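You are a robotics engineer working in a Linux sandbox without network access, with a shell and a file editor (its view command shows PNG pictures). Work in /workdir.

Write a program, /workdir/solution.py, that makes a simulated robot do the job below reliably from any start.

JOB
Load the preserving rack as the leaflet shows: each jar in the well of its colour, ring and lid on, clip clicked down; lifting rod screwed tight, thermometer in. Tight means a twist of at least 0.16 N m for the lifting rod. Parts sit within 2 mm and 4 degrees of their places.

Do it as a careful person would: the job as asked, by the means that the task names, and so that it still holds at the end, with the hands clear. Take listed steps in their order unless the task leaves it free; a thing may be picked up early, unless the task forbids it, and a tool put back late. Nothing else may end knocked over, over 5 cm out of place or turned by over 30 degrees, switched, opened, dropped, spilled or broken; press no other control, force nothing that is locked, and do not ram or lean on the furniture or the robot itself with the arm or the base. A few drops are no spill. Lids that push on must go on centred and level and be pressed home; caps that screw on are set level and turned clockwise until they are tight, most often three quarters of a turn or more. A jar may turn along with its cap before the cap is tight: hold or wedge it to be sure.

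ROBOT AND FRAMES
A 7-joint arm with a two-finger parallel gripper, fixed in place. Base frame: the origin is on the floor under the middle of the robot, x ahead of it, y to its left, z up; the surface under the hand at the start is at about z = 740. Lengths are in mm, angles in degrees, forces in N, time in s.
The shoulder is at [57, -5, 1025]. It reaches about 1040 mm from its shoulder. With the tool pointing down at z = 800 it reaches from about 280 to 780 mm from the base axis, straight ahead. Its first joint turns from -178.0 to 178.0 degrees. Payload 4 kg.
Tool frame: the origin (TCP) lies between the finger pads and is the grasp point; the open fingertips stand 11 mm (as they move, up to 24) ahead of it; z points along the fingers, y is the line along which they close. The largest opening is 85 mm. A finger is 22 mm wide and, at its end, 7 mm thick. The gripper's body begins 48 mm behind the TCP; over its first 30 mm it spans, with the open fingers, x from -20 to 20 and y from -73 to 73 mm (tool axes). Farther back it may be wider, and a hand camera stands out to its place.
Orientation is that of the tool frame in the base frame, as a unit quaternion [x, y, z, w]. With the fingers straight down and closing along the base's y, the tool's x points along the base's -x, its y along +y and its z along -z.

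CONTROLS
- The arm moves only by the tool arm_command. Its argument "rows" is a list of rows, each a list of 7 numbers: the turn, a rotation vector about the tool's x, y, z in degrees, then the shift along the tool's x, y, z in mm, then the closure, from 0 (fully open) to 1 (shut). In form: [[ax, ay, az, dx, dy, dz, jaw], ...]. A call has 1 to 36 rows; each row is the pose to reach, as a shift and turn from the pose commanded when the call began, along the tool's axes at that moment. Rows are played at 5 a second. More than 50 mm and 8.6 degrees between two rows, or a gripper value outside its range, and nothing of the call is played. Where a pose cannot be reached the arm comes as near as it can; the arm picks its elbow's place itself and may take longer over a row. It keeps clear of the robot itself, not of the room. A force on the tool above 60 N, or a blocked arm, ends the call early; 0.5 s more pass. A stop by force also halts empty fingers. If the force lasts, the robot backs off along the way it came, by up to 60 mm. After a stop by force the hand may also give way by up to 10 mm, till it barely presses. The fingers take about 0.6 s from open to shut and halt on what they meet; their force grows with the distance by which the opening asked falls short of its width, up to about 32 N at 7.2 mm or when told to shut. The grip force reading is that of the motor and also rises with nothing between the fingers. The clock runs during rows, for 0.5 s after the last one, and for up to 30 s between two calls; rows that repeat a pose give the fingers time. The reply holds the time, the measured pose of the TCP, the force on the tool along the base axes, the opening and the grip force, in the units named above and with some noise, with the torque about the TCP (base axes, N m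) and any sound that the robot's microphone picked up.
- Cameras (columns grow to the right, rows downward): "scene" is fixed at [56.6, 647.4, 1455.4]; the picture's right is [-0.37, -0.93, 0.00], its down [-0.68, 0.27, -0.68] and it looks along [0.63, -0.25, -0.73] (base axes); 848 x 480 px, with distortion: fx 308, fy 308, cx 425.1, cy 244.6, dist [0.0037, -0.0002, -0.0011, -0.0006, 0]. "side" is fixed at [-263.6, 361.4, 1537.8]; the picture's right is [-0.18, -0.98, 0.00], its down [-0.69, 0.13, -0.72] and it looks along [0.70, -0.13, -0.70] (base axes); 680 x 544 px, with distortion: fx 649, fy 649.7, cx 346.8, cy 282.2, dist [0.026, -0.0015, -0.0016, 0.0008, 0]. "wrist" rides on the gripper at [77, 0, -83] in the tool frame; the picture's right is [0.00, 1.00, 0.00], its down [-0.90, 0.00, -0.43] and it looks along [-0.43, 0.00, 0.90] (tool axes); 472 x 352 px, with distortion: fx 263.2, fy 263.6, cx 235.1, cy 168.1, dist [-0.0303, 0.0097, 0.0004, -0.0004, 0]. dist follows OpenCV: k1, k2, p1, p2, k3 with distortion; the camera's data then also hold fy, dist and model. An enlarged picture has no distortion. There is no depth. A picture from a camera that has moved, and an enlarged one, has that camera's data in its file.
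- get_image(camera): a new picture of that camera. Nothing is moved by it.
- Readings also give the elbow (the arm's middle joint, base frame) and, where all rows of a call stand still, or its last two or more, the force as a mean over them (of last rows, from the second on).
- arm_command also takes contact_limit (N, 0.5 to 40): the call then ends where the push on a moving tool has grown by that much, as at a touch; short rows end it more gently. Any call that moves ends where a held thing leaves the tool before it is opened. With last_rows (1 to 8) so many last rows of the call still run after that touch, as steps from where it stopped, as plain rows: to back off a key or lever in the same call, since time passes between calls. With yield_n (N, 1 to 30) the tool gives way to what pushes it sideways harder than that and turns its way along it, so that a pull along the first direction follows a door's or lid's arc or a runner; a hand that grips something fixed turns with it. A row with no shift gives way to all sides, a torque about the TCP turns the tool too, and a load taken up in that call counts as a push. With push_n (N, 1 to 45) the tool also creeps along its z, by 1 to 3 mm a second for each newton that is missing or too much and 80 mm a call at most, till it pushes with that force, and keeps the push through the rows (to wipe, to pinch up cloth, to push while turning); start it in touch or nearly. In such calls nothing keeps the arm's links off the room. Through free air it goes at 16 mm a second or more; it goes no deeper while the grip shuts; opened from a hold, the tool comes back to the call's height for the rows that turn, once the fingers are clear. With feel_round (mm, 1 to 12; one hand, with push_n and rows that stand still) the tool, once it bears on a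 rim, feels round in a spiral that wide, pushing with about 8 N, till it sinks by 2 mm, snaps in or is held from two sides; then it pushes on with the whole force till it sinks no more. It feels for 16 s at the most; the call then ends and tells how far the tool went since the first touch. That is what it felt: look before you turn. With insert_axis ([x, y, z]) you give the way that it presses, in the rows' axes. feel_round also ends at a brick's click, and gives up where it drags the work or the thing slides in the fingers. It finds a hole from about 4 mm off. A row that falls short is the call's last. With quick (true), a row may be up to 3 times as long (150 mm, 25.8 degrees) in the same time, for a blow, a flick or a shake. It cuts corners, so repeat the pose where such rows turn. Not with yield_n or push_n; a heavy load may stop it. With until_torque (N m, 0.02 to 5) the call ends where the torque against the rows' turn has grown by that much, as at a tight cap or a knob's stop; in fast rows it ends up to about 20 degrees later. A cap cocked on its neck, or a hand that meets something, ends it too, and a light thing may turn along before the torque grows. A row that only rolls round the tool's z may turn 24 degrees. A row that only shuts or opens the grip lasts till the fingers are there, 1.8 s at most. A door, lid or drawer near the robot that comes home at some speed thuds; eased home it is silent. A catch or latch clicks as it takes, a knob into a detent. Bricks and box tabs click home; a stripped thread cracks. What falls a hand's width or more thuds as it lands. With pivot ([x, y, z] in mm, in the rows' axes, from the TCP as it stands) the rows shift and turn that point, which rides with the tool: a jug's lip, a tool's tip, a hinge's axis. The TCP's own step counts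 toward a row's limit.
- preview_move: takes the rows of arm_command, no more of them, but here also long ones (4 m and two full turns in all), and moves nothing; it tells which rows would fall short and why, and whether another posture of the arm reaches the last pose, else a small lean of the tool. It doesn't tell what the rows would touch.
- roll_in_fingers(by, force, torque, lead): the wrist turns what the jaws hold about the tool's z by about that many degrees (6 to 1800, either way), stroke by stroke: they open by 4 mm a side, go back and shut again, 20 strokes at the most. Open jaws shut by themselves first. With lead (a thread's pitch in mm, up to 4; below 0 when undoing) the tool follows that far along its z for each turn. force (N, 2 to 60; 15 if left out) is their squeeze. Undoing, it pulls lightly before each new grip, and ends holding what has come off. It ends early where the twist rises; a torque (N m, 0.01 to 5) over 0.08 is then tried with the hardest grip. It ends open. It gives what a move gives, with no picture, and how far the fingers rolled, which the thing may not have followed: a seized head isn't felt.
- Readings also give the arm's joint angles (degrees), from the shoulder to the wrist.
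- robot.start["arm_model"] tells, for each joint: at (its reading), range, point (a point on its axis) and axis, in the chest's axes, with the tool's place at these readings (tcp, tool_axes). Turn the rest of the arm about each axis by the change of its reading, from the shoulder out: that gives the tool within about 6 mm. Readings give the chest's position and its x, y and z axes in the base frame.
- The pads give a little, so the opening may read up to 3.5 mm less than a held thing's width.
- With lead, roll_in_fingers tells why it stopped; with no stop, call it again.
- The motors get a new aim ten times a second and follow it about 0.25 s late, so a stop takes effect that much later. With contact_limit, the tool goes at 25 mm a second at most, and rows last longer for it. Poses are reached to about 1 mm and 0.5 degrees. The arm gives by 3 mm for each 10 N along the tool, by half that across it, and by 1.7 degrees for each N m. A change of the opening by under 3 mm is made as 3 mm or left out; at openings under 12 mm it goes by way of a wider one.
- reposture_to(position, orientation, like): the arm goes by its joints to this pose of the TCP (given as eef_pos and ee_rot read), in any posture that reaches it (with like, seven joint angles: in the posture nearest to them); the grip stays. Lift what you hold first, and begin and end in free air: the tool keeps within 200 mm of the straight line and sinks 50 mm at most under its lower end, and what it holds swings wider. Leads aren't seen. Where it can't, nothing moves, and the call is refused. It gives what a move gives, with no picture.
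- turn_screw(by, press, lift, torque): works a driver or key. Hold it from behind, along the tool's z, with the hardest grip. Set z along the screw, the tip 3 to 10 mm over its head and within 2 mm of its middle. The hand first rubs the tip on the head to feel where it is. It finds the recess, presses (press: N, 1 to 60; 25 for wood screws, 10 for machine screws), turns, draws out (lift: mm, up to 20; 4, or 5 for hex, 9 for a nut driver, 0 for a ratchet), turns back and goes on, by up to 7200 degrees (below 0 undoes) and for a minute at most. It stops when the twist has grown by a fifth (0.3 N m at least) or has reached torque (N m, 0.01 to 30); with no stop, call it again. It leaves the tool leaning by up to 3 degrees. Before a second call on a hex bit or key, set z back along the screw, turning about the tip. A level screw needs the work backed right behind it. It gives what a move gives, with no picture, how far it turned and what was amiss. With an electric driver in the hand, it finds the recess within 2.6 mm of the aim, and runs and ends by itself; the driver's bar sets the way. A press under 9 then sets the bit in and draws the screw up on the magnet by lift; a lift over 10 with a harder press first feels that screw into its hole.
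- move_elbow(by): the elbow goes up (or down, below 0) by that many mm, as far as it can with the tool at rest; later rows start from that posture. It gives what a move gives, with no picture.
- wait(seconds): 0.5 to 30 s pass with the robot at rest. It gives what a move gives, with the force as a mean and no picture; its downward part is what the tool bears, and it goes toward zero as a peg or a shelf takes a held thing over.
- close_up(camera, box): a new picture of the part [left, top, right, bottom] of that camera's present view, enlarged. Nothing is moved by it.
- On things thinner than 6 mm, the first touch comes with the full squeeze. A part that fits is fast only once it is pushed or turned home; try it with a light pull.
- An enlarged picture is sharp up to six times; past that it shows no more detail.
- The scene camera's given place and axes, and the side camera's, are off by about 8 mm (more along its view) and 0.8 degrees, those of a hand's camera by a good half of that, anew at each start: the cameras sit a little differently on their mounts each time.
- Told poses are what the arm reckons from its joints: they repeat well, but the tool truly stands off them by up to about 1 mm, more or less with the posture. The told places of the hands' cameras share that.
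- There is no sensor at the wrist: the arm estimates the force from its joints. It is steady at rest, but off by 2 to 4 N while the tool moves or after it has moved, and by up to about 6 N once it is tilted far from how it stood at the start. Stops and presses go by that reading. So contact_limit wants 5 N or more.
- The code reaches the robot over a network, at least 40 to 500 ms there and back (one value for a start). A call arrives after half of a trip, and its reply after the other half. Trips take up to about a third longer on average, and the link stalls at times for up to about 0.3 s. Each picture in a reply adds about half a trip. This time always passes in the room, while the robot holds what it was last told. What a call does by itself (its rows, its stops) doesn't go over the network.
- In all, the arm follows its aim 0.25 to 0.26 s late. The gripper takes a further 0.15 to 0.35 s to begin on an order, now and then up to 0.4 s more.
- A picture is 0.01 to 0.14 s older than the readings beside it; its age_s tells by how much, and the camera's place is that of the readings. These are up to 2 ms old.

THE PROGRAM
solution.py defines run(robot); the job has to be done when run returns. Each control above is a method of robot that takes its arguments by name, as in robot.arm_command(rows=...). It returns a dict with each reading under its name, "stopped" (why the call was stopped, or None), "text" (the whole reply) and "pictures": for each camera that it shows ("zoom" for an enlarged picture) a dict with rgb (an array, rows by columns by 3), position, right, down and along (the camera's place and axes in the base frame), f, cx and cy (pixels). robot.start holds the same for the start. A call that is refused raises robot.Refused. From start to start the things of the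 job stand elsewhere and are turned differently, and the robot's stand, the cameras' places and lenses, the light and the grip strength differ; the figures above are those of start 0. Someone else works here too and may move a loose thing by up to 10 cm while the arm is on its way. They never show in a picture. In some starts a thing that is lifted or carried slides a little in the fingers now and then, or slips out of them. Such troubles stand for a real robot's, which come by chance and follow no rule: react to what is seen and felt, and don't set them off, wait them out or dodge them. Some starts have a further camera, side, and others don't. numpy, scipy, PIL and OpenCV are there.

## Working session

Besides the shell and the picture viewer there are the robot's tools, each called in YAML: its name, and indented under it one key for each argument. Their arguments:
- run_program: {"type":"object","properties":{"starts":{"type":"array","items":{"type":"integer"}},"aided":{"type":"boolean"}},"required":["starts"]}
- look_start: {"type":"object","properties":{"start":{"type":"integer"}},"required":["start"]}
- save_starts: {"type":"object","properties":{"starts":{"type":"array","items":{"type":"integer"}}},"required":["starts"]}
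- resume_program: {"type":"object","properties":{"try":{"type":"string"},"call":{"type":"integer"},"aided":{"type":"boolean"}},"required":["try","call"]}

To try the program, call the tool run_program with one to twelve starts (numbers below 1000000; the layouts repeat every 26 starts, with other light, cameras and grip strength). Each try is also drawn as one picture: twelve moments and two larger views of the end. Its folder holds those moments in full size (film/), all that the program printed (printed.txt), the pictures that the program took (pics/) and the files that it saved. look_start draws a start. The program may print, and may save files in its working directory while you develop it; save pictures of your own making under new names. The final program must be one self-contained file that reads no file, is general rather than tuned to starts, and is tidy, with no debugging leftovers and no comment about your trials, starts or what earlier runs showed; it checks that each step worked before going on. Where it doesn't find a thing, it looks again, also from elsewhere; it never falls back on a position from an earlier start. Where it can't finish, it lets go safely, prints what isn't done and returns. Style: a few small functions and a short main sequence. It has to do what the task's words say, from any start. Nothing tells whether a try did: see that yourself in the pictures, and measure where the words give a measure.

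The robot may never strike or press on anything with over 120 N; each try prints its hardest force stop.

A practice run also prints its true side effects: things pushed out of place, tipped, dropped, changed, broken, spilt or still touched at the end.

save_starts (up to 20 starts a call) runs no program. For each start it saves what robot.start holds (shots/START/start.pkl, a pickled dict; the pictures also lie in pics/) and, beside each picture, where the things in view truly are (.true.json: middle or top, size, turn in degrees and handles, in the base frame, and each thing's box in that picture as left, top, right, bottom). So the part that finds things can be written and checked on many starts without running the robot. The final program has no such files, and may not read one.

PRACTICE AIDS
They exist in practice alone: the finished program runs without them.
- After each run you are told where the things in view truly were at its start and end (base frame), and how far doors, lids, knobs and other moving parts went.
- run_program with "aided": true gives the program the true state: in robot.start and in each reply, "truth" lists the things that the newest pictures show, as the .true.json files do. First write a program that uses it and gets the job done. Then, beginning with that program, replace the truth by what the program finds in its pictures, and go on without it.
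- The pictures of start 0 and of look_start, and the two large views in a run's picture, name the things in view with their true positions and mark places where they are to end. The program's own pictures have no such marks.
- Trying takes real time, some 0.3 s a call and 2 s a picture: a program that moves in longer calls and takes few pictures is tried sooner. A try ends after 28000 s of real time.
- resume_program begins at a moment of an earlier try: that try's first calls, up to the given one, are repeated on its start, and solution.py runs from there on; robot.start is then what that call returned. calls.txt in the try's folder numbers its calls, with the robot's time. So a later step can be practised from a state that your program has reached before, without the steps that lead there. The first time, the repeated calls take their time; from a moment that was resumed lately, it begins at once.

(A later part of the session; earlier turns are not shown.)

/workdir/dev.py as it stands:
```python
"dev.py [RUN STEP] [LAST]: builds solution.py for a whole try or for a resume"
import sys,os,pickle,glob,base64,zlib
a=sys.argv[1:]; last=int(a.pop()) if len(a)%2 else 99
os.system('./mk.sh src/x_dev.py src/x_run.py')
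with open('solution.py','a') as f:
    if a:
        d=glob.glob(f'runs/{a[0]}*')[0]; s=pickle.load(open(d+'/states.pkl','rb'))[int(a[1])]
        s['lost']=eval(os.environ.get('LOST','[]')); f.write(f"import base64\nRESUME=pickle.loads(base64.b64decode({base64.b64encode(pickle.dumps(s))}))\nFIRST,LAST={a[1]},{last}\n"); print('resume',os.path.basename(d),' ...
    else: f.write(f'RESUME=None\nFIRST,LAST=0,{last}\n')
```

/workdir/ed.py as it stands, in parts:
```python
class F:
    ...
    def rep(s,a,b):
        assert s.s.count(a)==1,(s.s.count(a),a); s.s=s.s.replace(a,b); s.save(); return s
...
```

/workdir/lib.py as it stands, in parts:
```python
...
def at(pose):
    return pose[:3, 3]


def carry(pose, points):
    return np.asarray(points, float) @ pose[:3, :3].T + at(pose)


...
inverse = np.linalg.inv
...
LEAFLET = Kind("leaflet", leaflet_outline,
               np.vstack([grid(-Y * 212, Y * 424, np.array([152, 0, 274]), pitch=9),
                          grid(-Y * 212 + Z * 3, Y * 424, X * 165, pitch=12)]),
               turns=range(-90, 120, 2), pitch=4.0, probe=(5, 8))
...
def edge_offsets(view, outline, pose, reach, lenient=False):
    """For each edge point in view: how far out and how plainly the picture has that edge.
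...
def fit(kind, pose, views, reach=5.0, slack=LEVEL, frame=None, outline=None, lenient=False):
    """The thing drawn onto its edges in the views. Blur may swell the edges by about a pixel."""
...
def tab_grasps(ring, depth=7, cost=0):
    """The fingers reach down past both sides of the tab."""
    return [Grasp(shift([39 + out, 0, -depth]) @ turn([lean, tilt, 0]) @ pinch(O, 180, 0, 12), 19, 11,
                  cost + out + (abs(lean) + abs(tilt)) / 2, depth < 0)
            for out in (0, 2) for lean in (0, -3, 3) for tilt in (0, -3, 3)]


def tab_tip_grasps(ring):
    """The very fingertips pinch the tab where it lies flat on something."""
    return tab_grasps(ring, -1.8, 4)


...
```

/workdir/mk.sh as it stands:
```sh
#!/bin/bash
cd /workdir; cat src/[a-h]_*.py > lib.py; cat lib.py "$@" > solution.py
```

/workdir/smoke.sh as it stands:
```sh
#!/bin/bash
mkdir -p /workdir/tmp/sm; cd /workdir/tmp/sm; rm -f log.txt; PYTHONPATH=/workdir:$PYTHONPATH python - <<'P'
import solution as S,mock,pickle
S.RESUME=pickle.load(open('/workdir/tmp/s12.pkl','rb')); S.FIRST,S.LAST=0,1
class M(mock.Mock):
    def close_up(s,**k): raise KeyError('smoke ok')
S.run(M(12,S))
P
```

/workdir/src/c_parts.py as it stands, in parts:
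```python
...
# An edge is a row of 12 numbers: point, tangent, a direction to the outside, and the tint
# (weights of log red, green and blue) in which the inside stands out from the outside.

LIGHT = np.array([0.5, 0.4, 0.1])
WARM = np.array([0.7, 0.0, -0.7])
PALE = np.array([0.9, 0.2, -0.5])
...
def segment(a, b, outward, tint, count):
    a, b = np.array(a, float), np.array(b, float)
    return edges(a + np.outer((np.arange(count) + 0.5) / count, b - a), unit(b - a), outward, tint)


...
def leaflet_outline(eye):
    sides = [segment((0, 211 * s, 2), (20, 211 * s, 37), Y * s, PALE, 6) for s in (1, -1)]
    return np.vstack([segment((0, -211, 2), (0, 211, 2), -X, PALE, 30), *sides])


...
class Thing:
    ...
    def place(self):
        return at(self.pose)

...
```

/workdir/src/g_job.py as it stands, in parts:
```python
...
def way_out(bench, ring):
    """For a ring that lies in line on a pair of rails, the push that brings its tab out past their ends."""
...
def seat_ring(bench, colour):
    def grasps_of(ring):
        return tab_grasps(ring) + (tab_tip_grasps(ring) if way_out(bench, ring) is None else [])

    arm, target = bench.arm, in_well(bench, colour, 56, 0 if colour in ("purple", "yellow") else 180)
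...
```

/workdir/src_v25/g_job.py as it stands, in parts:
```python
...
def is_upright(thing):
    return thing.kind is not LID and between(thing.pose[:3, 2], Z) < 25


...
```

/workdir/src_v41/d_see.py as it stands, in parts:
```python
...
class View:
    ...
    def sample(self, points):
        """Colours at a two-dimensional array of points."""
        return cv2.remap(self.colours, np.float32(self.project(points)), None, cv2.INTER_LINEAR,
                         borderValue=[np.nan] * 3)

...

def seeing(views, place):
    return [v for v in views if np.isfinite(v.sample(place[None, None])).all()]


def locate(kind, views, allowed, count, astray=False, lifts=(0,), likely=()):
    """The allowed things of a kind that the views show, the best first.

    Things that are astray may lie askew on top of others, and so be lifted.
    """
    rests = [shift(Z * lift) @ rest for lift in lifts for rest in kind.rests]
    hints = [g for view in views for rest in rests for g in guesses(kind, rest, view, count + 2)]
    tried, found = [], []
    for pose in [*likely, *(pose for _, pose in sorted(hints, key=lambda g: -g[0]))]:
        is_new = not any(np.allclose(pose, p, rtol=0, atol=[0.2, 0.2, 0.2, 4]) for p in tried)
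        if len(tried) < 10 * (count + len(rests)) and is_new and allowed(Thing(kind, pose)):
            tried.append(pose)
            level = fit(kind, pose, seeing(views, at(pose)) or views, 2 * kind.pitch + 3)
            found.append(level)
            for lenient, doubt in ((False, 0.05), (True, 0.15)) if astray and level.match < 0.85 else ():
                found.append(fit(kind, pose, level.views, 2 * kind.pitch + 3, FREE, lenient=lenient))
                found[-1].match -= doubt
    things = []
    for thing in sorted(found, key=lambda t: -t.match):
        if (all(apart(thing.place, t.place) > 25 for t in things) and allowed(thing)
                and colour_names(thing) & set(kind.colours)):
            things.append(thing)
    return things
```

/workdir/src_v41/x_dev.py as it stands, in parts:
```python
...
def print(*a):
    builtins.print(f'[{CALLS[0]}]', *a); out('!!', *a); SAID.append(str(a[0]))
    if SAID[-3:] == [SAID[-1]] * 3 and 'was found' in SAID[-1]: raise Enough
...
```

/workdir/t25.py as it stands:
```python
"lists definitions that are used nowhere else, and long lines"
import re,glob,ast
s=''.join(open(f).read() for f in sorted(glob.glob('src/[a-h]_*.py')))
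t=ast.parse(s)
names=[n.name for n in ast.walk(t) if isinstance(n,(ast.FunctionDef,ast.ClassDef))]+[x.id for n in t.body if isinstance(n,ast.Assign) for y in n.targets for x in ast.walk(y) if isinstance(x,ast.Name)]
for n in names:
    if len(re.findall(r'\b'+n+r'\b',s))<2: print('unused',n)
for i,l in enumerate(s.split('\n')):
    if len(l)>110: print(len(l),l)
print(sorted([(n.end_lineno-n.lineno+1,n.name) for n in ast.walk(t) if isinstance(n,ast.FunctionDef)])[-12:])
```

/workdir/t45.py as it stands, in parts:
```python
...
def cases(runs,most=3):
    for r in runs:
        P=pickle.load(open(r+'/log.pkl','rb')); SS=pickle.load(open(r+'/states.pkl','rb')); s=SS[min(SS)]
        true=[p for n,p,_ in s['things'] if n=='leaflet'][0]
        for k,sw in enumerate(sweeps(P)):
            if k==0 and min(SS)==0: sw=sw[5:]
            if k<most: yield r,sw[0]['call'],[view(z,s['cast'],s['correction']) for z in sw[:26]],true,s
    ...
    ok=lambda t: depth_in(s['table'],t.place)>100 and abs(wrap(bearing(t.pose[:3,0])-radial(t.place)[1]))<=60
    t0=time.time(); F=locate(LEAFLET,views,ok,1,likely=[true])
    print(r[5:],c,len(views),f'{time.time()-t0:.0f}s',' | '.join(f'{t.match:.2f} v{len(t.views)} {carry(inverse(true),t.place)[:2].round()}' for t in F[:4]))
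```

View /workdir/tmp/m.png

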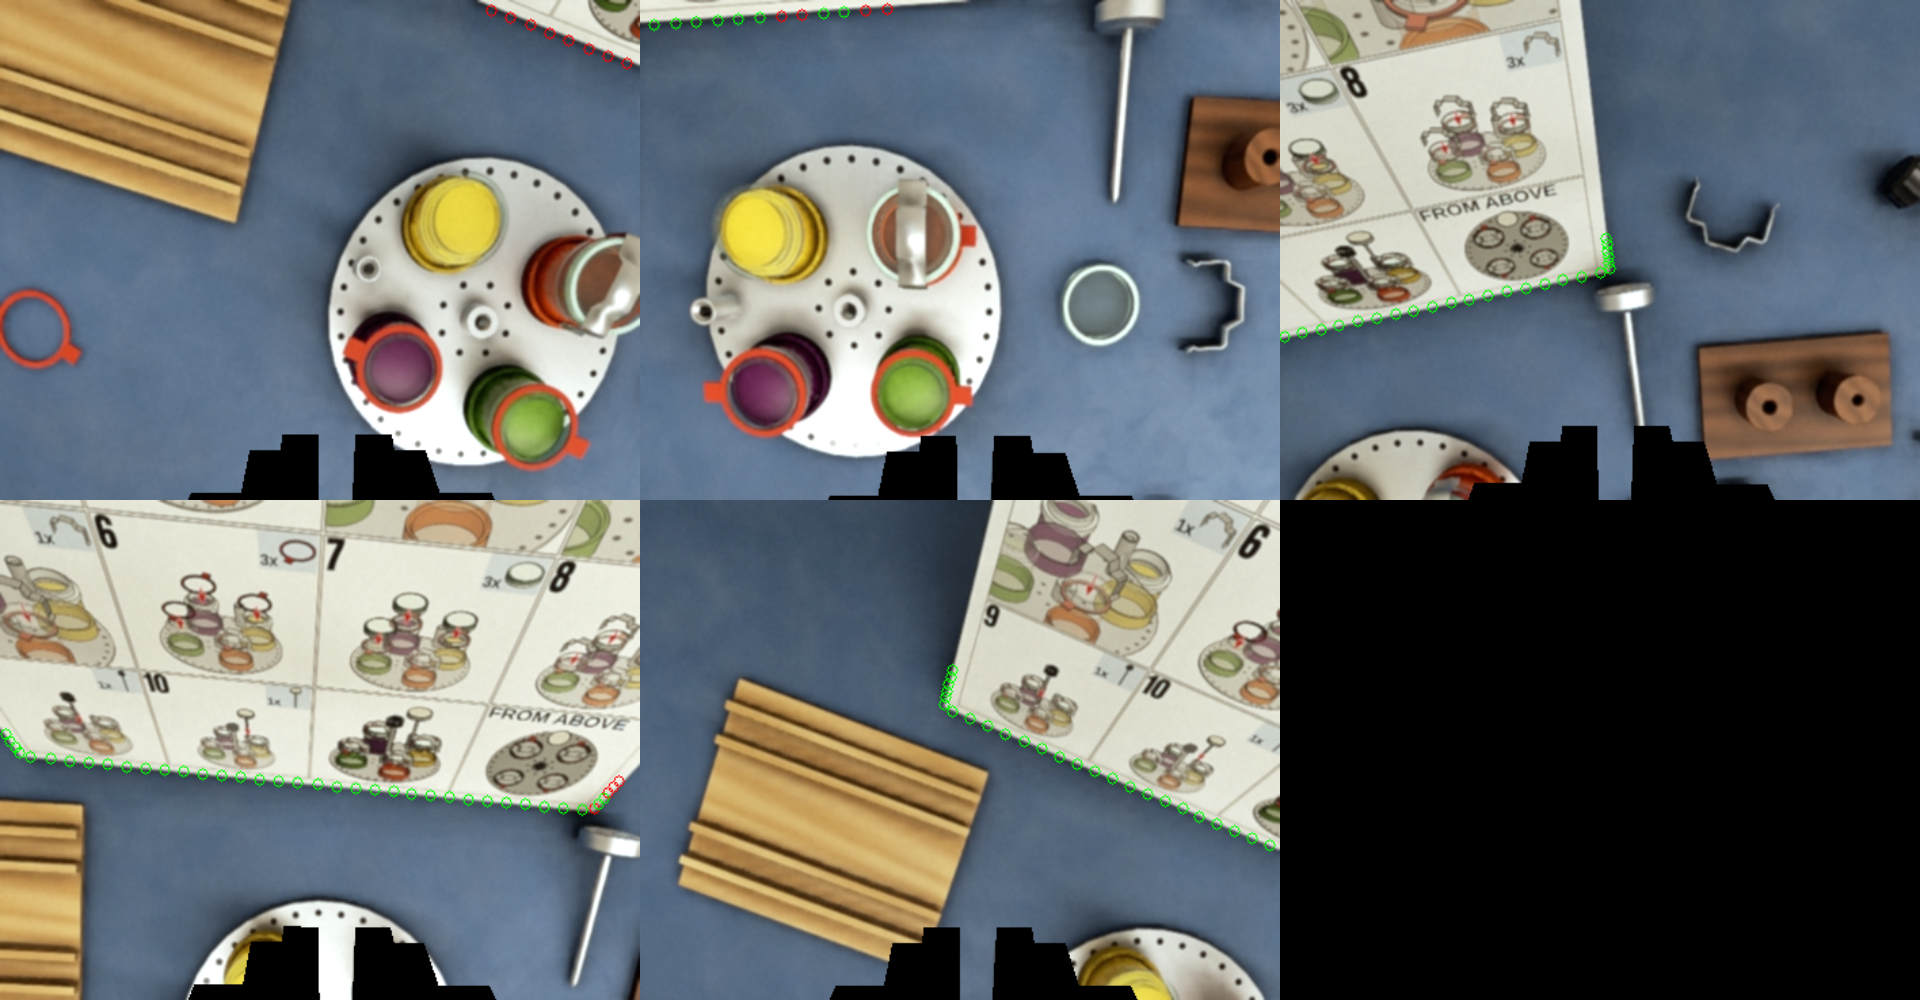

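```bash
cd /workdir; cat > t47.py <<'E'
import sys
from t45 import *
for r,c,views,true,s in cases(sys.argv[1:],1):
    t=fit(LEAFLET,true,views,5,(20,20,20,0,0,10))
    t=fit(LEAFLET,t.pose,views,3,(20,20,20,0,0,10))
    F=[edge_offsets(v,leaflet_outline,t.pose,3) for v in views]
    p,n,o,pl,px,g=map(np.concatenate,zip(*F))
    loc=carry(inverse(t.pose),p); side=loc[:,0]>0.5
    print(r[5:],c,f'{t.match:.2f}',carry(inverse(true),t.place),'front',np.median(o[~side]).round(2),'sides',[np.median(o[side&(loc[:,1]*k>0)]).round(2) for k in (1,-1)], [int((side&(loc[:,1]*k>0)).sum()) for k in (1,-1)])
E
python t47.py runs/042_start* runs/041_start* 2>&1 | tail -30
```

```text
042_start82 28 0.97 [-0.2 -0.   1.5] front -0.46 sides [np.float64(-0.47), np.float64(-0.55)] [30, 24]
042_start83 28 0.96 [-0.2 -0.2  1.6] front -0.26 sides [np.float64(-0.3), np.float64(-0.52)] [28, 24]
042_start84 31 0.98 [-1.1 -0.4  2.6] front -0.42 sides [np.float64(-0.51), np.float64(-0.48)] [19, 14]
042_start85 28 0.99 [-0.3 -0.1  2.5] front 0.02 sides [np.float64(-0.19), np.float64(-0.39)] [24, 18]
042_start86 28 0.98 [-0.5 -0.1  2.2] front -0.32 sides [np.float64(-0.36), np.float64(-0.45)] [30, 19]
042_start88 28 0.99 [-0.2  0.3  2.2] front -0.26 sides [np.float64(-0.32), np.float64(-0.46)] [20, 24]
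042_start89 28 0.99 [-0.5  0.2  3. ] front -0.04 sides [np.float64(-0.07), np.float64(-0.11)] [26, 29]
042_start90 28 0.99 [-0.5  0.2  2.4] front -0.21 sides [np.float64(-0.33), np.float64(-0.31)] [25, 29]
042_start91 28 0.97 [-0.5 -0.   3.2] front 0.32 sides [np.float64(0.35), np.float64(0.29)] [30, 27]
042_start92 28 0.96 [-0.8 -0.1  2.8] front 0.04 sides [np.float64(-0.01), np.float64(-0.09)] [24, 24]
042_start93 28 0.98 [-0.4  0.   2.7] front -0.28 sides [np.float64(-0.34), np.float64(-0.41)] [30, 18]
042_start94 28 0.96 [-1.  -0.3  3. ] front 0.01 sides [np.float64(-0.16), np.float64(-0.07)] [24, 22]
041_start73 28 0.97 [-0.5 -0.1  2.3] front -0.29 sides [np.float64(-0.51), np.float64(-0.6)] [26, 15]
041_start74 28 0.98 [-0.3 -0.   2.5] front 0.04 sides [np.float64(-0.03), np.float64(-0.09)] [17, 24]
041_start75 28 0.96 [-0.1 -0.3  2.5] front -0.15 sides [np.float64(-0.15), np.float64(-0.27)] [24, 24]
041_start76 28 0.98 [-0.3  0.4  2.5] front -0.04 sides [np.float64(-0.33), np.float64(-0.12)] [25, 30]
041_start77 28 0.97 [-0.5 -0.3  3. ] front -0.07 sides [np.float64(-0.32), np.float64(-0.14)] [20, 24]
041_start78 28 0.96 [-0.5 -0.1  2.5] front -0.25 sides [np.float64(-0.36), np.float64(-0.32)] [30, 23]
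041_start79 28 0.98 [-0.4  0.2  1.9] front -0.1 sides [np.float64(-0.19), np.float64(-0.15)] [24, 29]
041_start80 28 0.96 [-0.2 -0.1  1.4] front -0.37 sides [np.float64(-0.39), np.float64(-0.55)] [30, 24]
041_start81 28 0.99 [-0.3  0.1  1.3] front -0.24 sides [np.float64(-0.26), np.float64(-0.36)] [27, 12]
041_start87 28 0.97 [-0.1  0.   2.2] front -0.06 sides [np.float64(-0.25), np.float64(-0.46)] [24, 18]
041_start95 28 1.00 [-0.7  0.3  3.1] front 0.03 sides [np.float64(-0.07), np.float64(-0.12)] [20, 24]
041_start97 28 0.96 [-0.3 -0.6  2.7] front -0.24 sides [np.float64(-0.36), np.float64(-0.37)] [22, 30]
```

```bash
cd /workdir; cp -r src src_v43; python - <<'E'
from ed import F
F('c_parts.py').rep('''    sides = [segment((0, 211 * s, 2), (20, 211 * s, 37), Y * s, PALE, 6) for s in (1, -1)]
    return np.vstack([segment((0, -211, 2), (0, 211, 2), -X, PALE, 30), *sides])''','''    sides = [segment((0, 211 * s, 4.5), (20, 211 * s, 39.5), Y * s, (1 + s / 100) * PALE, 6) for s in (1, -1)]
    return np.vstack([segment((0, -211, 4.5), (0, 211, 4.5), -X, PALE, 30), *sides])''')
F('c_parts.py').rep('''# (weights of log red, green and blue) in which the inside stands out from the outside.
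''','''# (weights of log red, green and blue) in which the inside stands out from the outside.
# Edges of one tint form a group, and a thing counts as seen only if each of its groups is.
''')
F('d_see.py').rep('''def seeing(views, place):
    return [v for v in views if np.isfinite(v.sample(place[None, None])).all()]
''','''def seeing(views, kind, pose):
    """The views that show a thing's middle; all of them for the leaflet, which is too long for one."""
    chosen = [v for v in views if kind is LEAFLET or np.isfinite(v.sample(at(pose)[None, None])).all()]
    return chosen or views
''')
F('d_see.py').rep("fit(kind, pose, seeing(views, at(pose)) or views, 2 * kind.pitch + 3)","fit(kind, pose, seeing(views, kind, pose), 2 * kind.pitch + 3)")
F('g_job.py').rep('''        return tab_grasps(ring) + (tab_tip_grasps(ring) if way_out(bench, ring) is None else [])
''','''        lies_flat = is_upright(ring, 6) and way_out(bench, ring) is None
        return tab_grasps(ring) + (tab_tip_grasps(ring) if lies_flat else [])
''')
E
grep -n "seeing" src/*.py; ./mk.sh
sed -i 's/F=locate(LEAFLET,views,ok,1,likely=\[true\])/F=locate(LEAFLET,views,ok,1)/' t45.py
(python t45.py runs/043_start91 runs/042_start* > tmp/a.txt 2>&1 &  python t45.py runs/041_start* runs/040_start* > tmp/b.txt 2>&1; wait); cat tmp/a.txt tmp/b.txt | cut -c1-110
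```

```text
src/d_see.py:3:# ---------------------------------------------------------------- seeing
src/d_see.py:220:def seeing(views, kind, pose):
src/d_see.py:238:            level = fit(kind, pose, seeing(views, kind, pose), 2 * kind.pitch + 3)
043_start91 507 26 4s 0.95 v26 [-0.  0.] | 0.39 v26 [ -1. -74.] | 0.19 v26 [-184.  140.] | 0.12 v26 [147. -57.
043_start91 658 26 4s 0.92 v26 [-0. -0.] | 0.32 v26 [ -1. -59.] | 0.22 v26 [-184.  140.] | 0.20 v26 [-167. -20
043_start91 809 26 4s 0.94 v26 [-0.  0.] | 0.27 v26 [-135. -184.] | 0.13 v26 [-154. -126.] | 0.07 v26 [-195.  
043_start91 997 26 4s 0.92 v26 [-0.  0.] | 0.38 v26 [ -1. -59.] | 0.20 v26 [-182. -202.] | 0.16 v26 [-225. -24
043_start91 1152 26 4s 0.96 v26 [-0. -0.] | 0.34 v26 [  -0. -112.] | 0.30 v26 [ -0. -63.] | 0.26 v26 [-220. -2
043_start91 1314 26 4s 0.95 v26 [-0. -0.] | 0.14 v26 [130. -90.] | 0.10 v26 [153. -40.] | 0.07 v26 [ -1. 193.]
043_start91 1433 26 4s 0.93 v26 [-0.  0.] | 0.24 v26 [ -1. -73.] | 0.17 v26 [-168. -206.] | 0.14 v26 [  5. 178
042_start82 28 25 3s 0.90 v25 [-0. -0.] | 0.47 v25 [-198.   78.] | 0.35 v25 [-195.   -3.] | 0.11 v25 [-137. -3
042_start82 640 25 3s 0.69 v25 [ 0. -1.] | 0.29 v25 [  -0. -141.] | 0.20 v25 [  -0. -244.] | 0.20 v25 [-104. -
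042_start82 751 25 3s 0.87 v25 [ 0. -1.] | 0.31 v25 [  -2. -244.] | 0.25 v25 [-192.   -5.] | 0.25 v25 [-185.  
042_start82 862 24 3s 0.88 v24 [-0. -0.] | 0.27 v24 [   0. -141.] | 0.23 v24 [-193.   -0.] | 0.18 v24 [ -88. -
042_start82 969 24 3s 0.69 v24 [ 0. -1.] | 0.24 v24 [-200.   37.] | 0.21 v24 [   0. -141.] | 0.21 v24 [  -2. -
042_start82 1076 25 3s 0.79 v25 [ 0. -1.] | 0.26 v25 [-216.   11.] | 0.18 v25 [-187.  -77.] | 0.13 v25 [ -89. 
042_start82 1187 24 3s 0.84 v24 [ 0. -0.] | 0.26 v24 [-193.   -0.] | 0.16 v24 [133.  62.] | 0.13 v24 [-123. -3
042_start82 1294 24 3s 0.81 v24 [ 0. -1.] | 0.29 v24 [-199.   37.] | 0.28 v24 [  -2. -244.] | 0.15 v24 [ -89. 
042_start82 1401 25 3s 0.88 v25 [-0. -0.] | 0.23 v25 [-193.    0.] | 0.12 v25 [-161. -334.] | 0.09 v25 [   0. 
042_start83 28 24 4s 0.91 v24 [-0. -0.] | 0.38 v24 [ -0. -89.] | 0.28 v24 [ -0. -32.] | 0.24 v24 [-189.  120.]
042_start83 656 25 3s 0.96 v25 [-0. -0.] | 0.33 v25 [-183.  114.] | 0.18 v25 [-145. -283.] | 0.15 v25 [-158. -
042_start84 31 19 3s 0.92 v19 [-1. -0.] | 0.20 v19 [-158. -105.] | 0.10 v19 [-255.   38.] | 0.00 v19 [-1. 81.]
042_start84 162 20 3s 0.85 v20 [-1. -0.] | 0.11 v20 [-315. -117.] | 0.09 v20 [-238.  250.] | 0.00 v20 [-1. 82.
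042_start84 692 22 3s 0.87 v22 [-1. -0.] | 0.48 v22 [ -1. -37.] | 0.23 v22 [-258.   15.] | 0.18 v22 [   6. -25
042_start84 799 21 3s 0.90 v21 [-1. -0.] | 0.12 v21 [-163. -203.] | 0.01 v21 [-104. -301.] | 0.00 v21 [-1. 41.
042_start84 901 20 3s 0.84 v20 [-1. -0.] | 0.31 v20 [ -17. -233.] | 0.13 v20 [ -43. -317.] | 0.11 v20 [ -21. -
042_start84 1003 22 3s 0.87 v22 [-1. -0.] | 0.26 v22 [ -18. -233.] | 0.25 v22 [-259.   17.] | 0.16 v22 [ -33. 
042_start84 1122 21 2s 0.87 v21 [-1. -0.] | 0.00 v21 [-1. 71.] | 0.00 v21 [-243.   83.] | 0.00 v21 [  -1. -141
042_start84 1229 22 3s 0.87 v22 [-1. -0.] | 0.22 v22 [-259.   16.] | 0.16 v22 [-147. -251.] | 0.16 v22 [-239. 
042_start85 28 26 3s 0.97 v26 [-0. -0.] | 0.20 v26 [-199.   71.] | 0.19 v26 [-104. -212.] | 0.18 v26 [-168. -2
042_start86 28 22 3s 0.95 v22 [-1. -0.] | 0.40 v22 [-216.   45.] | 0.21 v22 [-268.   18.] | 0.18 v22 [-136. -1
042_start86 595 23 3s 0.91 v23 [-0. -0.] | 0.38 v23 [-214.   37.] | 0.19 v23 [-135. -305.] | 0.06 v23 [-253. -
042_start88 28 26 3s 0.97 v26 [-0.  0.] | 0.38 v26 [-260.  245.] | 0.31 v26 [  0. 164.] | 0.30 v26 [-145. -195
042_start88 171 26 5s 0.96 v26 [-0.  0.] | 0.30 v26 [-258.  232.] | 0.26 v26 [-204.  302.] | 0.25 v26 [-246.  
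042_start88 580 26 4s 0.94 v26 [-0.  0.] | 0.21 v26 [-189.  -79.] | 0.14 v26 [-156.  -36.] | 0.14 v26 [ 0. 42.
042_start88 707 26 4s 1.00 v26 [-0.  0.] | 0.27 v26 [-152.  -75.] | 0.23 v26 [-248.  282.] | 0.21 v26 [-185.  
042_start89 28 24 3s 0.97 v24 [-0.  0.] | 0.28 v24 [-274.  186.] | 0.24 v24 [-288. -142.] | 0.21 v24 [-211.   
042_start89 638 26 4s 0.92 v26 [-0.  0.] | 0.23 v26 [-182.  106.] | 0.19 v26 [156. -53.] | 0.17 v26 [120. -32.
042_start90 28 24 3s 0.98 v24 [-0.  0.] | 0.34 v24 [ -0. -60.] | 0.29 v24 [  -8. -159.] | 0.27 v24 [-142.  136
042_start90 695 25 4s 0.99 v25 [-1.  0.] | 0.39 v25 [ -0. -51.] | 0.29 v25 [  -5. -158.] | 0.16 v25 [121. -31.
042_start91 28 26 4s 0.93 v26 [-0. -0.] | 0.30 v26 [-135. -185.] | 0.26 v26 [-196.   83.] | 0.19 v26 [-350.  -
042_start91 200 26 4s 0.91 v26 [-0. -0.] | 0.38 v26 [ -1. -74.] | 0.18 v26 [-194.   80.] | 0.00 v26 [  -1. -11
042_start91 549 26 3s 0.92 v26 [-0. -0.] | 0.27 v26 [ -1. -73.] | 0.26 v26 [-167. -205.] | 0.14 v26 [-195.  14
042_start91 664 26 3s 0.93 v26 [-1.  0.] | 0.31 v26 [ -1. -74.] | 0.12 v26 [-153. -126.] | 0.03 v26 [-186.  29
042_start91 791 26 3s 0.90 v26 [-0. -0.] | 0.36 v26 [ -1. -60.] | 0.22 v26 [-185.  139.] | 0.15 v26 [-162. -18
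042_start91 942 26 4s 0.94 v26 [-0.  0.] | 0.30 v26 [  -1. -112.] | 0.24 v26 [-220. -215.] | 0.24 v26 [ -1. -5
042_start91 1101 26 5s 0.93 v26 [-1. -0.] | 0.37 v26 [ -1. -74.] | 0.20 v26 [-230. -245.] | 0.19 v26 [  -1. -1
042_start91 1252 26 4s 0.92 v26 [-0.  0.] | 0.29 v26 [ -1. -60.] | 0.20 v26 [-185.  139.] | 0.14 v26 [-168. -2
042_start91 1403 26 4s 0.92 v26 [-0. -0.] | 0.31 v26 [ -1. -74.] | 0.20 v26 [ 135. -145.] | 0.17 v26 [-159. -1
042_start92 28 21 3s 0.89 v21 [-1. -0.] | 0.36 v21 [-195.   16.] | 0.30 v21 [-185.  140.] | 0.22 v21 [-189.   
042_start92 701 23 4s 0.99 v23 [-1. -0.] | 0.32 v23 [-216.   17.] | 0.13 v23 [-242. -229.] | 0.12 v23 [-146. -
042_start92 825 25 3s 0.99 v25 [-1.  0.] | 0.40 v25 [-198.   14.] | 0.21 v25 [  -1. -241.] | 0.00 v25 [ -1. -3
042_start92 957 22 3s 0.93 v22 [-1. -0.] | 0.35 v22 [-197.   14.] | 0.22 v22 [-148. -253.] | 0.16 v22 [-243. -
042_start93 28 25 3s 0.92 v25 [-0.  0.] | 0.36 v25 [ -0. -50.] | 0.28 v25 [-176.  204.] | 0.26 v25 [-123.  205
042_start94 28 22 3s 0.87 v22 [-1. -0.] | 0.30 v22 [-280.   82.] | 0.29 v22 [ -18. -248.] | 0.25 v22 [ -1. -88
042_start94 630 23 3s 0.93 v23 [-1. -0.] | 0.31 v23 [ -1. -60.] | 0.24 v23 [ -1. -88.] | 0.22 v23 [  -1. -187.
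041_start73 28 26 4s 0.90 v26 [-0. -0.] | 0.42 v26 [-179.   30.] | 0.32 v26 [ -99. -247.] | 0.25 v26 [-166.  -
041_start73 260 26 4s 0.93 v26 [-0. -0.] | 0.22 v26 [-142.   34.] | 0.21 v26 [ -14. -247.] | 0.21 v26 [-192.  
041_start73 687 26 3s 0.90 v26 [-1. -0.] | 0.35 v26 [-177.   23.] | 0.19 v26 [-132. -269.] | 0.00 v26 [ -0. -3
041_start74 28 26 4s 0.94 v26 [-0. -0.] | 0.25 v26 [-180.   34.] | 0.11 v26 [-195.  398.] | 0.06 v26 [-196.  3
041_start75 28 25 3s 0.89 v25 [-0. -0.] | 0.33 v25 [  -1. -151.] | 0.26 v25 [-234.  106.] | 0.24 v25 [-250.  1
041_start76 28 25 3s 0.96 v25 [-0.  0.] | 0.26 v25 [-206.  145.] | 0.19 v25 [-230.   80.] | 0.15 v25 [-179. -1
041_start76 313 25 3s 0.97 v25 [-1.  0.] | 0.30 v25 [-197.  143.] | 0.22 v25 [-158. -172.] | 0.21 v25 [-163.  
041_start76 705 26 4s 0.88 v26 [-0.  0.] | 0.22 v26 [-166. -164.] | 0.22 v26 [142.   1.] | 0.19 v26 [-198.  14
041_start77 28 26 3s 0.93 v26 [-0. -0.] | 0.30 v26 [  -0. -153.] | 0.26 v26 [-256.   91.] | 0.25 v26 [  -1. -1
041_start78 28 21 3s 0.87 v21 [-1. -0.] | 0.27 v21 [-230.    8.] | 0.24 v21 [  33. -356.] | 0.21 v21 [  -0. -1
041_start78 210 23 3s 0.86 v23 [-0. -0.] | 0.30 v23 [ -49. -257.] | 0.28 v23 [-230.    9.] | 0.23 v23 [  -7. -
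041_start79 28 24 3s 0.96 v24 [-0.  0.] | 0.35 v24 [ -0. -88.] | 0.32 v24 [-192.  139.] | 0.30 v24 [ -99. -145
041_start79 170 26 3s 0.93 v26 [-0.  0.] | 0.27 v26 [ -99. -145.] | 0.26 v26 [ -1. -88.] | 0.20 v26 [-244.  14
041_start79 305 26 3s 0.95 v26 [-0.  0.] | 0.29 v26 [-193.  140.] | 0.29 v26 [ -97. -145.] | 0.21 v26 [132. -8
041_start79 539 26 3s 0.86 v26 [-0. -0.] | 0.30 v26 [ -0. -89.] | 0.29 v26 [-220.  -11.] | 0.28 v26 [ -97. -14
041_start79 801 26 4s 0.94 v26 [-1.  0.] | 0.36 v26 [-193.  140.] | 0.26 v26 [ -99. -145.] | 0.25 v26 [ -1. -8
041_start79 1068 26 4s 0.95 v26 [-1.  0.] | 0.30 v26 [ -1. -89.] | 0.28 v26 [-191.  131.] | 0.17 v26 [-293.  1
041_start79 1363 26 3s 0.93 v26 [-0.  0.] | 0.35 v26 [ -99. -145.] | 0.24 v26 [ -0. -88.] | 0.18 v26 [-161.  -
041_start79 1705 26 3s 1.00 v26 [-0. -0.] | 0.32 v26 [ -97. -145.] | 0.26 v26 [-198.  128.] | 0.26 v26 [ -0. -
041_start80 28 24 3s 0.76 v24 [-0. -0.] | 0.29 v24 [-269.  129.] | 0.29 v24 [ -0. -60.] | 0.23 v24 [ -0. -86.]
041_start80 168 25 4s 0.72 v25 [-0. -0.] | 0.34 v25 [-259.  125.] | 0.32 v25 [  0. -61.] | 0.22 v25 [ -0. -86.
041_start80 299 26 3s 0.86 v26 [-0. -0.] | 0.36 v26 [  0. -60.] | 0.28 v26 [-265.  105.] | 0.06 v26 [-214.  24
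041_start80 509 24 3s 0.75 v24 [-0. -1.] | 0.30 v24 [  0. -61.] | 0.26 v24 [-151.   87.] | 0.22 v24 [ -0. -87.
041_start81 28 20 2s 0.92 v20 [-0. -0.] | 0.40 v20 [-202.  141.] | 0.18 v20 [-180. -148.] | 0.05 v20 [-125. -1
041_start81 521 22 3s 1.00 v22 [-1. -0.] | 0.25 v22 [-202.  140.] | 0.16 v22 [-202. -150.] | 0.00 v22 [-1. 51.
041_start87 28 26 3s 0.92 v26 [-0.  0.] | 0.37 v26 [   1. -213.] | 0.27 v26 [-175.   25.] | 0.25 v26 [  -0. -1
041_start95 28 26 3s 1.00 v26 [-1.  0.] | 0.32 v26 [ -0. 146.] | 0.32 v26 [-180.  182.] | 0.23 v26 [163.   3.]
041_start95 290 26 3s 1.00 v26 [-1.  0.] | 0.40 v26 [-181.  181.] | 0.35 v26 [ -0. 146.] | 0.28 v26 [-224.  13
041_start97 28 26 3s 0.92 v26 [-0. -1.] | 0.30 v26 [   0. -141.] | 0.26 v26 [117.  80.] | 0.25 v26 [ -10. -263
041_start97 556 26 3s 0.92 v26 [-1. -1.] | 0.35 v26 [ -0. -89.] | 0.32 v26 [ -1. -60.] | 0.29 v26 [-260.   -7.
041_start97 866 26 4s 0.91 v26 [-0. -1.] | 0.29 v26 [155.  50.] | 0.26 v26 [   1. -213.] | 0.26 v26 [-270.   -
040_start61 26 26 4s 0.93 v26 [ 1. -1.] | 0.38 v26 [   2. -213.] | 0.29 v26 [  1. -70.] | 0.23 v26 [-199.   -0
040_start61 503 26 4s 0.98 v26 [ 1. -0.] | 0.34 v26 [   1. -213.] | 0.27 v26 [  1. -69.] | 0.18 v26 [   1. -11
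040_start61 634 26 4s 0.89 v26 [-25.  70.] | 0.29 v26 [-46. -84.] | 0.05 v26 [ -51. -112.] | 0.00 v26 [-18. 11
040_start62 26 26 3s 0.94 v26 [-0.  0.] | 0.29 v26 [  0. 164.] | 0.28 v26 [-203.  300.] | 0.24 v26 [-145. -196
040_start62 166 26 4s 0.99 v26 [-0.  0.] | 0.31 v26 [-258.  232.] | 0.29 v26 [  0. 164.] | 0.25 v26 [-205.  30
040_start63 26 24 4s 0.98 v24 [-0.  0.] | 0.25 v24 [ -23. -244.] | 0.23 v24 [-131. -244.] | 0.23 v24 [-274.  1
040_start63 174 25 3s 0.95 v25 [-1.  0.] | 0.28 v25 [-287. -142.] | 0.28 v25 [161.  57.] | 0.25 v25 [-261. -15
040_start63 614 26 3s 0.94 v26 [-0.  0.] | 0.10 v26 [-226. -142.] | 0.00 v26 [-0. 51.] | 0.00 v26 [  -0. -152.
040_start63 832 24 3s 0.96 v24 [-0.  0.] | 0.16 v24 [146.  31.] | 0.00 v24 [ -0. 194.] | 0.00 v24 [-179.  246.
040_start63 1028 25 3s 0.96 v25 [-0.  0.] | 0.24 v25 [166. -45.] | 0.21 v25 [160.  34.] | 0.20 v25 [-182.  106
040_start63 1161 26 3s 0.94 v26 [-0.  0.] | 0.17 v26 [-165. -134.] | 0.00 v26 [-1. 41.] | 0.00 v26 [-0. 71.]
040_start63 1280 24 3s 0.98 v24 [-0.  0.] | 0.25 v24 [143.  48.] | 0.15 v24 [69. -8.] | 0.07 v24 [ -0. 146.]
040_start63 1443 25 3s 0.95 v25 [-0.  0.] | 0.26 v25 [152.   2.] | 0.22 v25 [-196.   79.] | 0.00 v25 [-0. 41.]
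040_start64 26 25 4s 0.97 v25 [-0.  0.] | 0.33 v25 [ -0. -59.] | 0.27 v25 [ -0. -86.] | 0.22 v25 [-202.  141.]
040_start64 219 25 4s 0.97 v25 [-1.  0.] | 0.29 v25 [  -7. -159.] | 0.26 v25 [ -0. -60.] | 0.18 v25 [ -0. 111.
040_start64 746 25 3s 0.96 v25 [-0.  0.] | 0.37 v25 [ -0. -60.] | 0.27 v25 [  -8. -159.] | 0.14 v25 [-193.  13
040_start65 26 26 4s 0.96 v26 [-0. -0.] | 0.36 v26 [ -0. -60.] | 0.26 v26 [  -0. -232.] | 0.25 v26 [-195.   83
040_start65 168 26 4s 0.98 v26 [-0. -0.] | 0.24 v26 [-195.   84.] | 0.20 v26 [-349.  -21.] | 0.13 v26 [-298.  
040_start65 341 26 4s 0.95 v26 [-0.  0.] | 0.41 v26 [  -0. -112.] | 0.34 v26 [ -0. -61.] | 0.26 v26 [-195.   8
040_start66 26 21 3s 0.89 v21 [-1. -0.] | 0.38 v21 [-185.  138.] | 0.37 v21 [-196.   16.] | 0.21 v21 [-221.   
040_start66 609 23 4s 0.99 v23 [-1. -0.] | 0.31 v23 [-197.   15.] | 0.29 v23 [  -0. -242.] | 0.16 v23 [-148. -
040_start66 782 24 3s 0.99 v24 [-1.  0.] | 0.36 v24 [-198.   14.] | 0.35 v24 [  -0. -242.] | 0.25 v24 [-243. -
040_start67 26 25 3s 0.96 v25 [-0.  0.] | 0.41 v25 [  0. -51.] | 0.21 v25 [-150. -134.] | 0.18 v25 [-251. -108
040_start67 295 25 3s 0.93 v25 [-0.  0.] | 0.27 v25 [-176.  200.] | 0.20 v25 [-0. 41.] | 0.17 v25 [ -0. -56.]
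040_start67 625 26 3s 0.87 v26 [-0.  0.] | 0.38 v26 [ -0. -51.] | 0.33 v26 [-176.  200.] | 0.24 v26 [-233.  20
040_start68 26 22 3s 0.84 v22 [-1. -0.] | 0.28 v22 [ -0. -89.] | 0.25 v22 [  -0. -187.] | 0.23 v22 [  -1. -243
040_start68 301 23 3s 0.93 v23 [-0. -0.] | 0.45 v23 [ -0. -60.] | 0.29 v23 [ -0. -89.] | 0.23 v23 [  -0. -187.
040_start68 609 24 3s 0.94 v24 [-1. -0.] | 0.41 v24 [ -0. -60.] | 0.28 v24 [-260.   72.] | 0.25 v24 [ -14. -24
040_start68 717 23 3s 0.87 v23 [-0. -0.] | 0.36 v23 [  -0. -112.] | 0.34 v23 [ -1. -74.] | 0.25 v23 [  -0. -18
040_start70 26 23 3s 0.93 v23 [-0.  0.] | 0.43 v23 [ -1. -36.] | 0.32 v23 [-185.  125.] | 0.24 v23 [-230.  100
040_start71 26 25 3s 0.90 v25 [-0. -0.] | 0.31 v25 [-251.  -13.] | 0.30 v25 [ -1. -59.] | 0.28 v25 [ -0. -87.]
040_start71 196 26 3s 0.90 v26 [-0. -0.] | 0.31 v26 [ -1. -59.] | 0.27 v26 [  -0. -281.] | 0.25 v26 [ -0. -87.
040_start71 615 26 3s 0.93 v26 [ 29. -50.] | 0.21 v26 [  39. -193.] | 0.13 v26 [ -46. -303.] | 0.05 v26 [23. 3
040_start71 743 26 3s 0.94 v26 [ 54. -66.] | 0.36 v26 [-255.   -0.] | 0.35 v26 [  63. -124.] | 0.24 v26 [ -43.
040_start72 26 26 3s 0.88 v26 [-0.  0.] | 0.23 v26 [  -1. -109.] | 0.23 v26 [-201.   63.] | 0.21 v26 [-113. -2
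```

```bash
cd /workdir; ./mk.sh; python t25.py | tail -20; python dev.py; ./smoke.sh 2>&1 | tail -3; (timeout 560 python t4.py 042_start82 042_start84 042_start86 > tmp/a.txt 2>&1 & timeout 560 python t4.py 042_start91 042_start88 042_start93 > tmp/b.txt 2>&1; wait); tail -n 12 tmp/a.txt tmp/b.txt | cut -c1-200
```

```text
unused run
[(16, 'wrist_angles'), (17, 'guesses'), (17, 'look_again'), (17, 'screw_tight'), (18, 'add_things'), (19, 'approach'), (19, 'find_rack'), (20, 'slide_ring'), (23, 'edge_offsets'), (23, 'locate'), (23, 'plan'), (24, 'survey')]
[4] CRASH KeyError('smoke ok')
==> tmp/a.txt <==
4 ok 391
RAKE
6 ok 374
8 ok 354

==> tmp/b.txt <==
13 ok 366
10 ok 376
15 ok 364
```

```bash
cd /workdir; ./mk.sh; cp solution.py solution_v44.py; cp -r src src_v44; python -c "import solution; print(solution.run)"; grep -n "open(\|pickle\|truth" solution.py; wc -l solution.py
```

```text
<function run at 0x7f91c13628e0>
1762 solution.py
```

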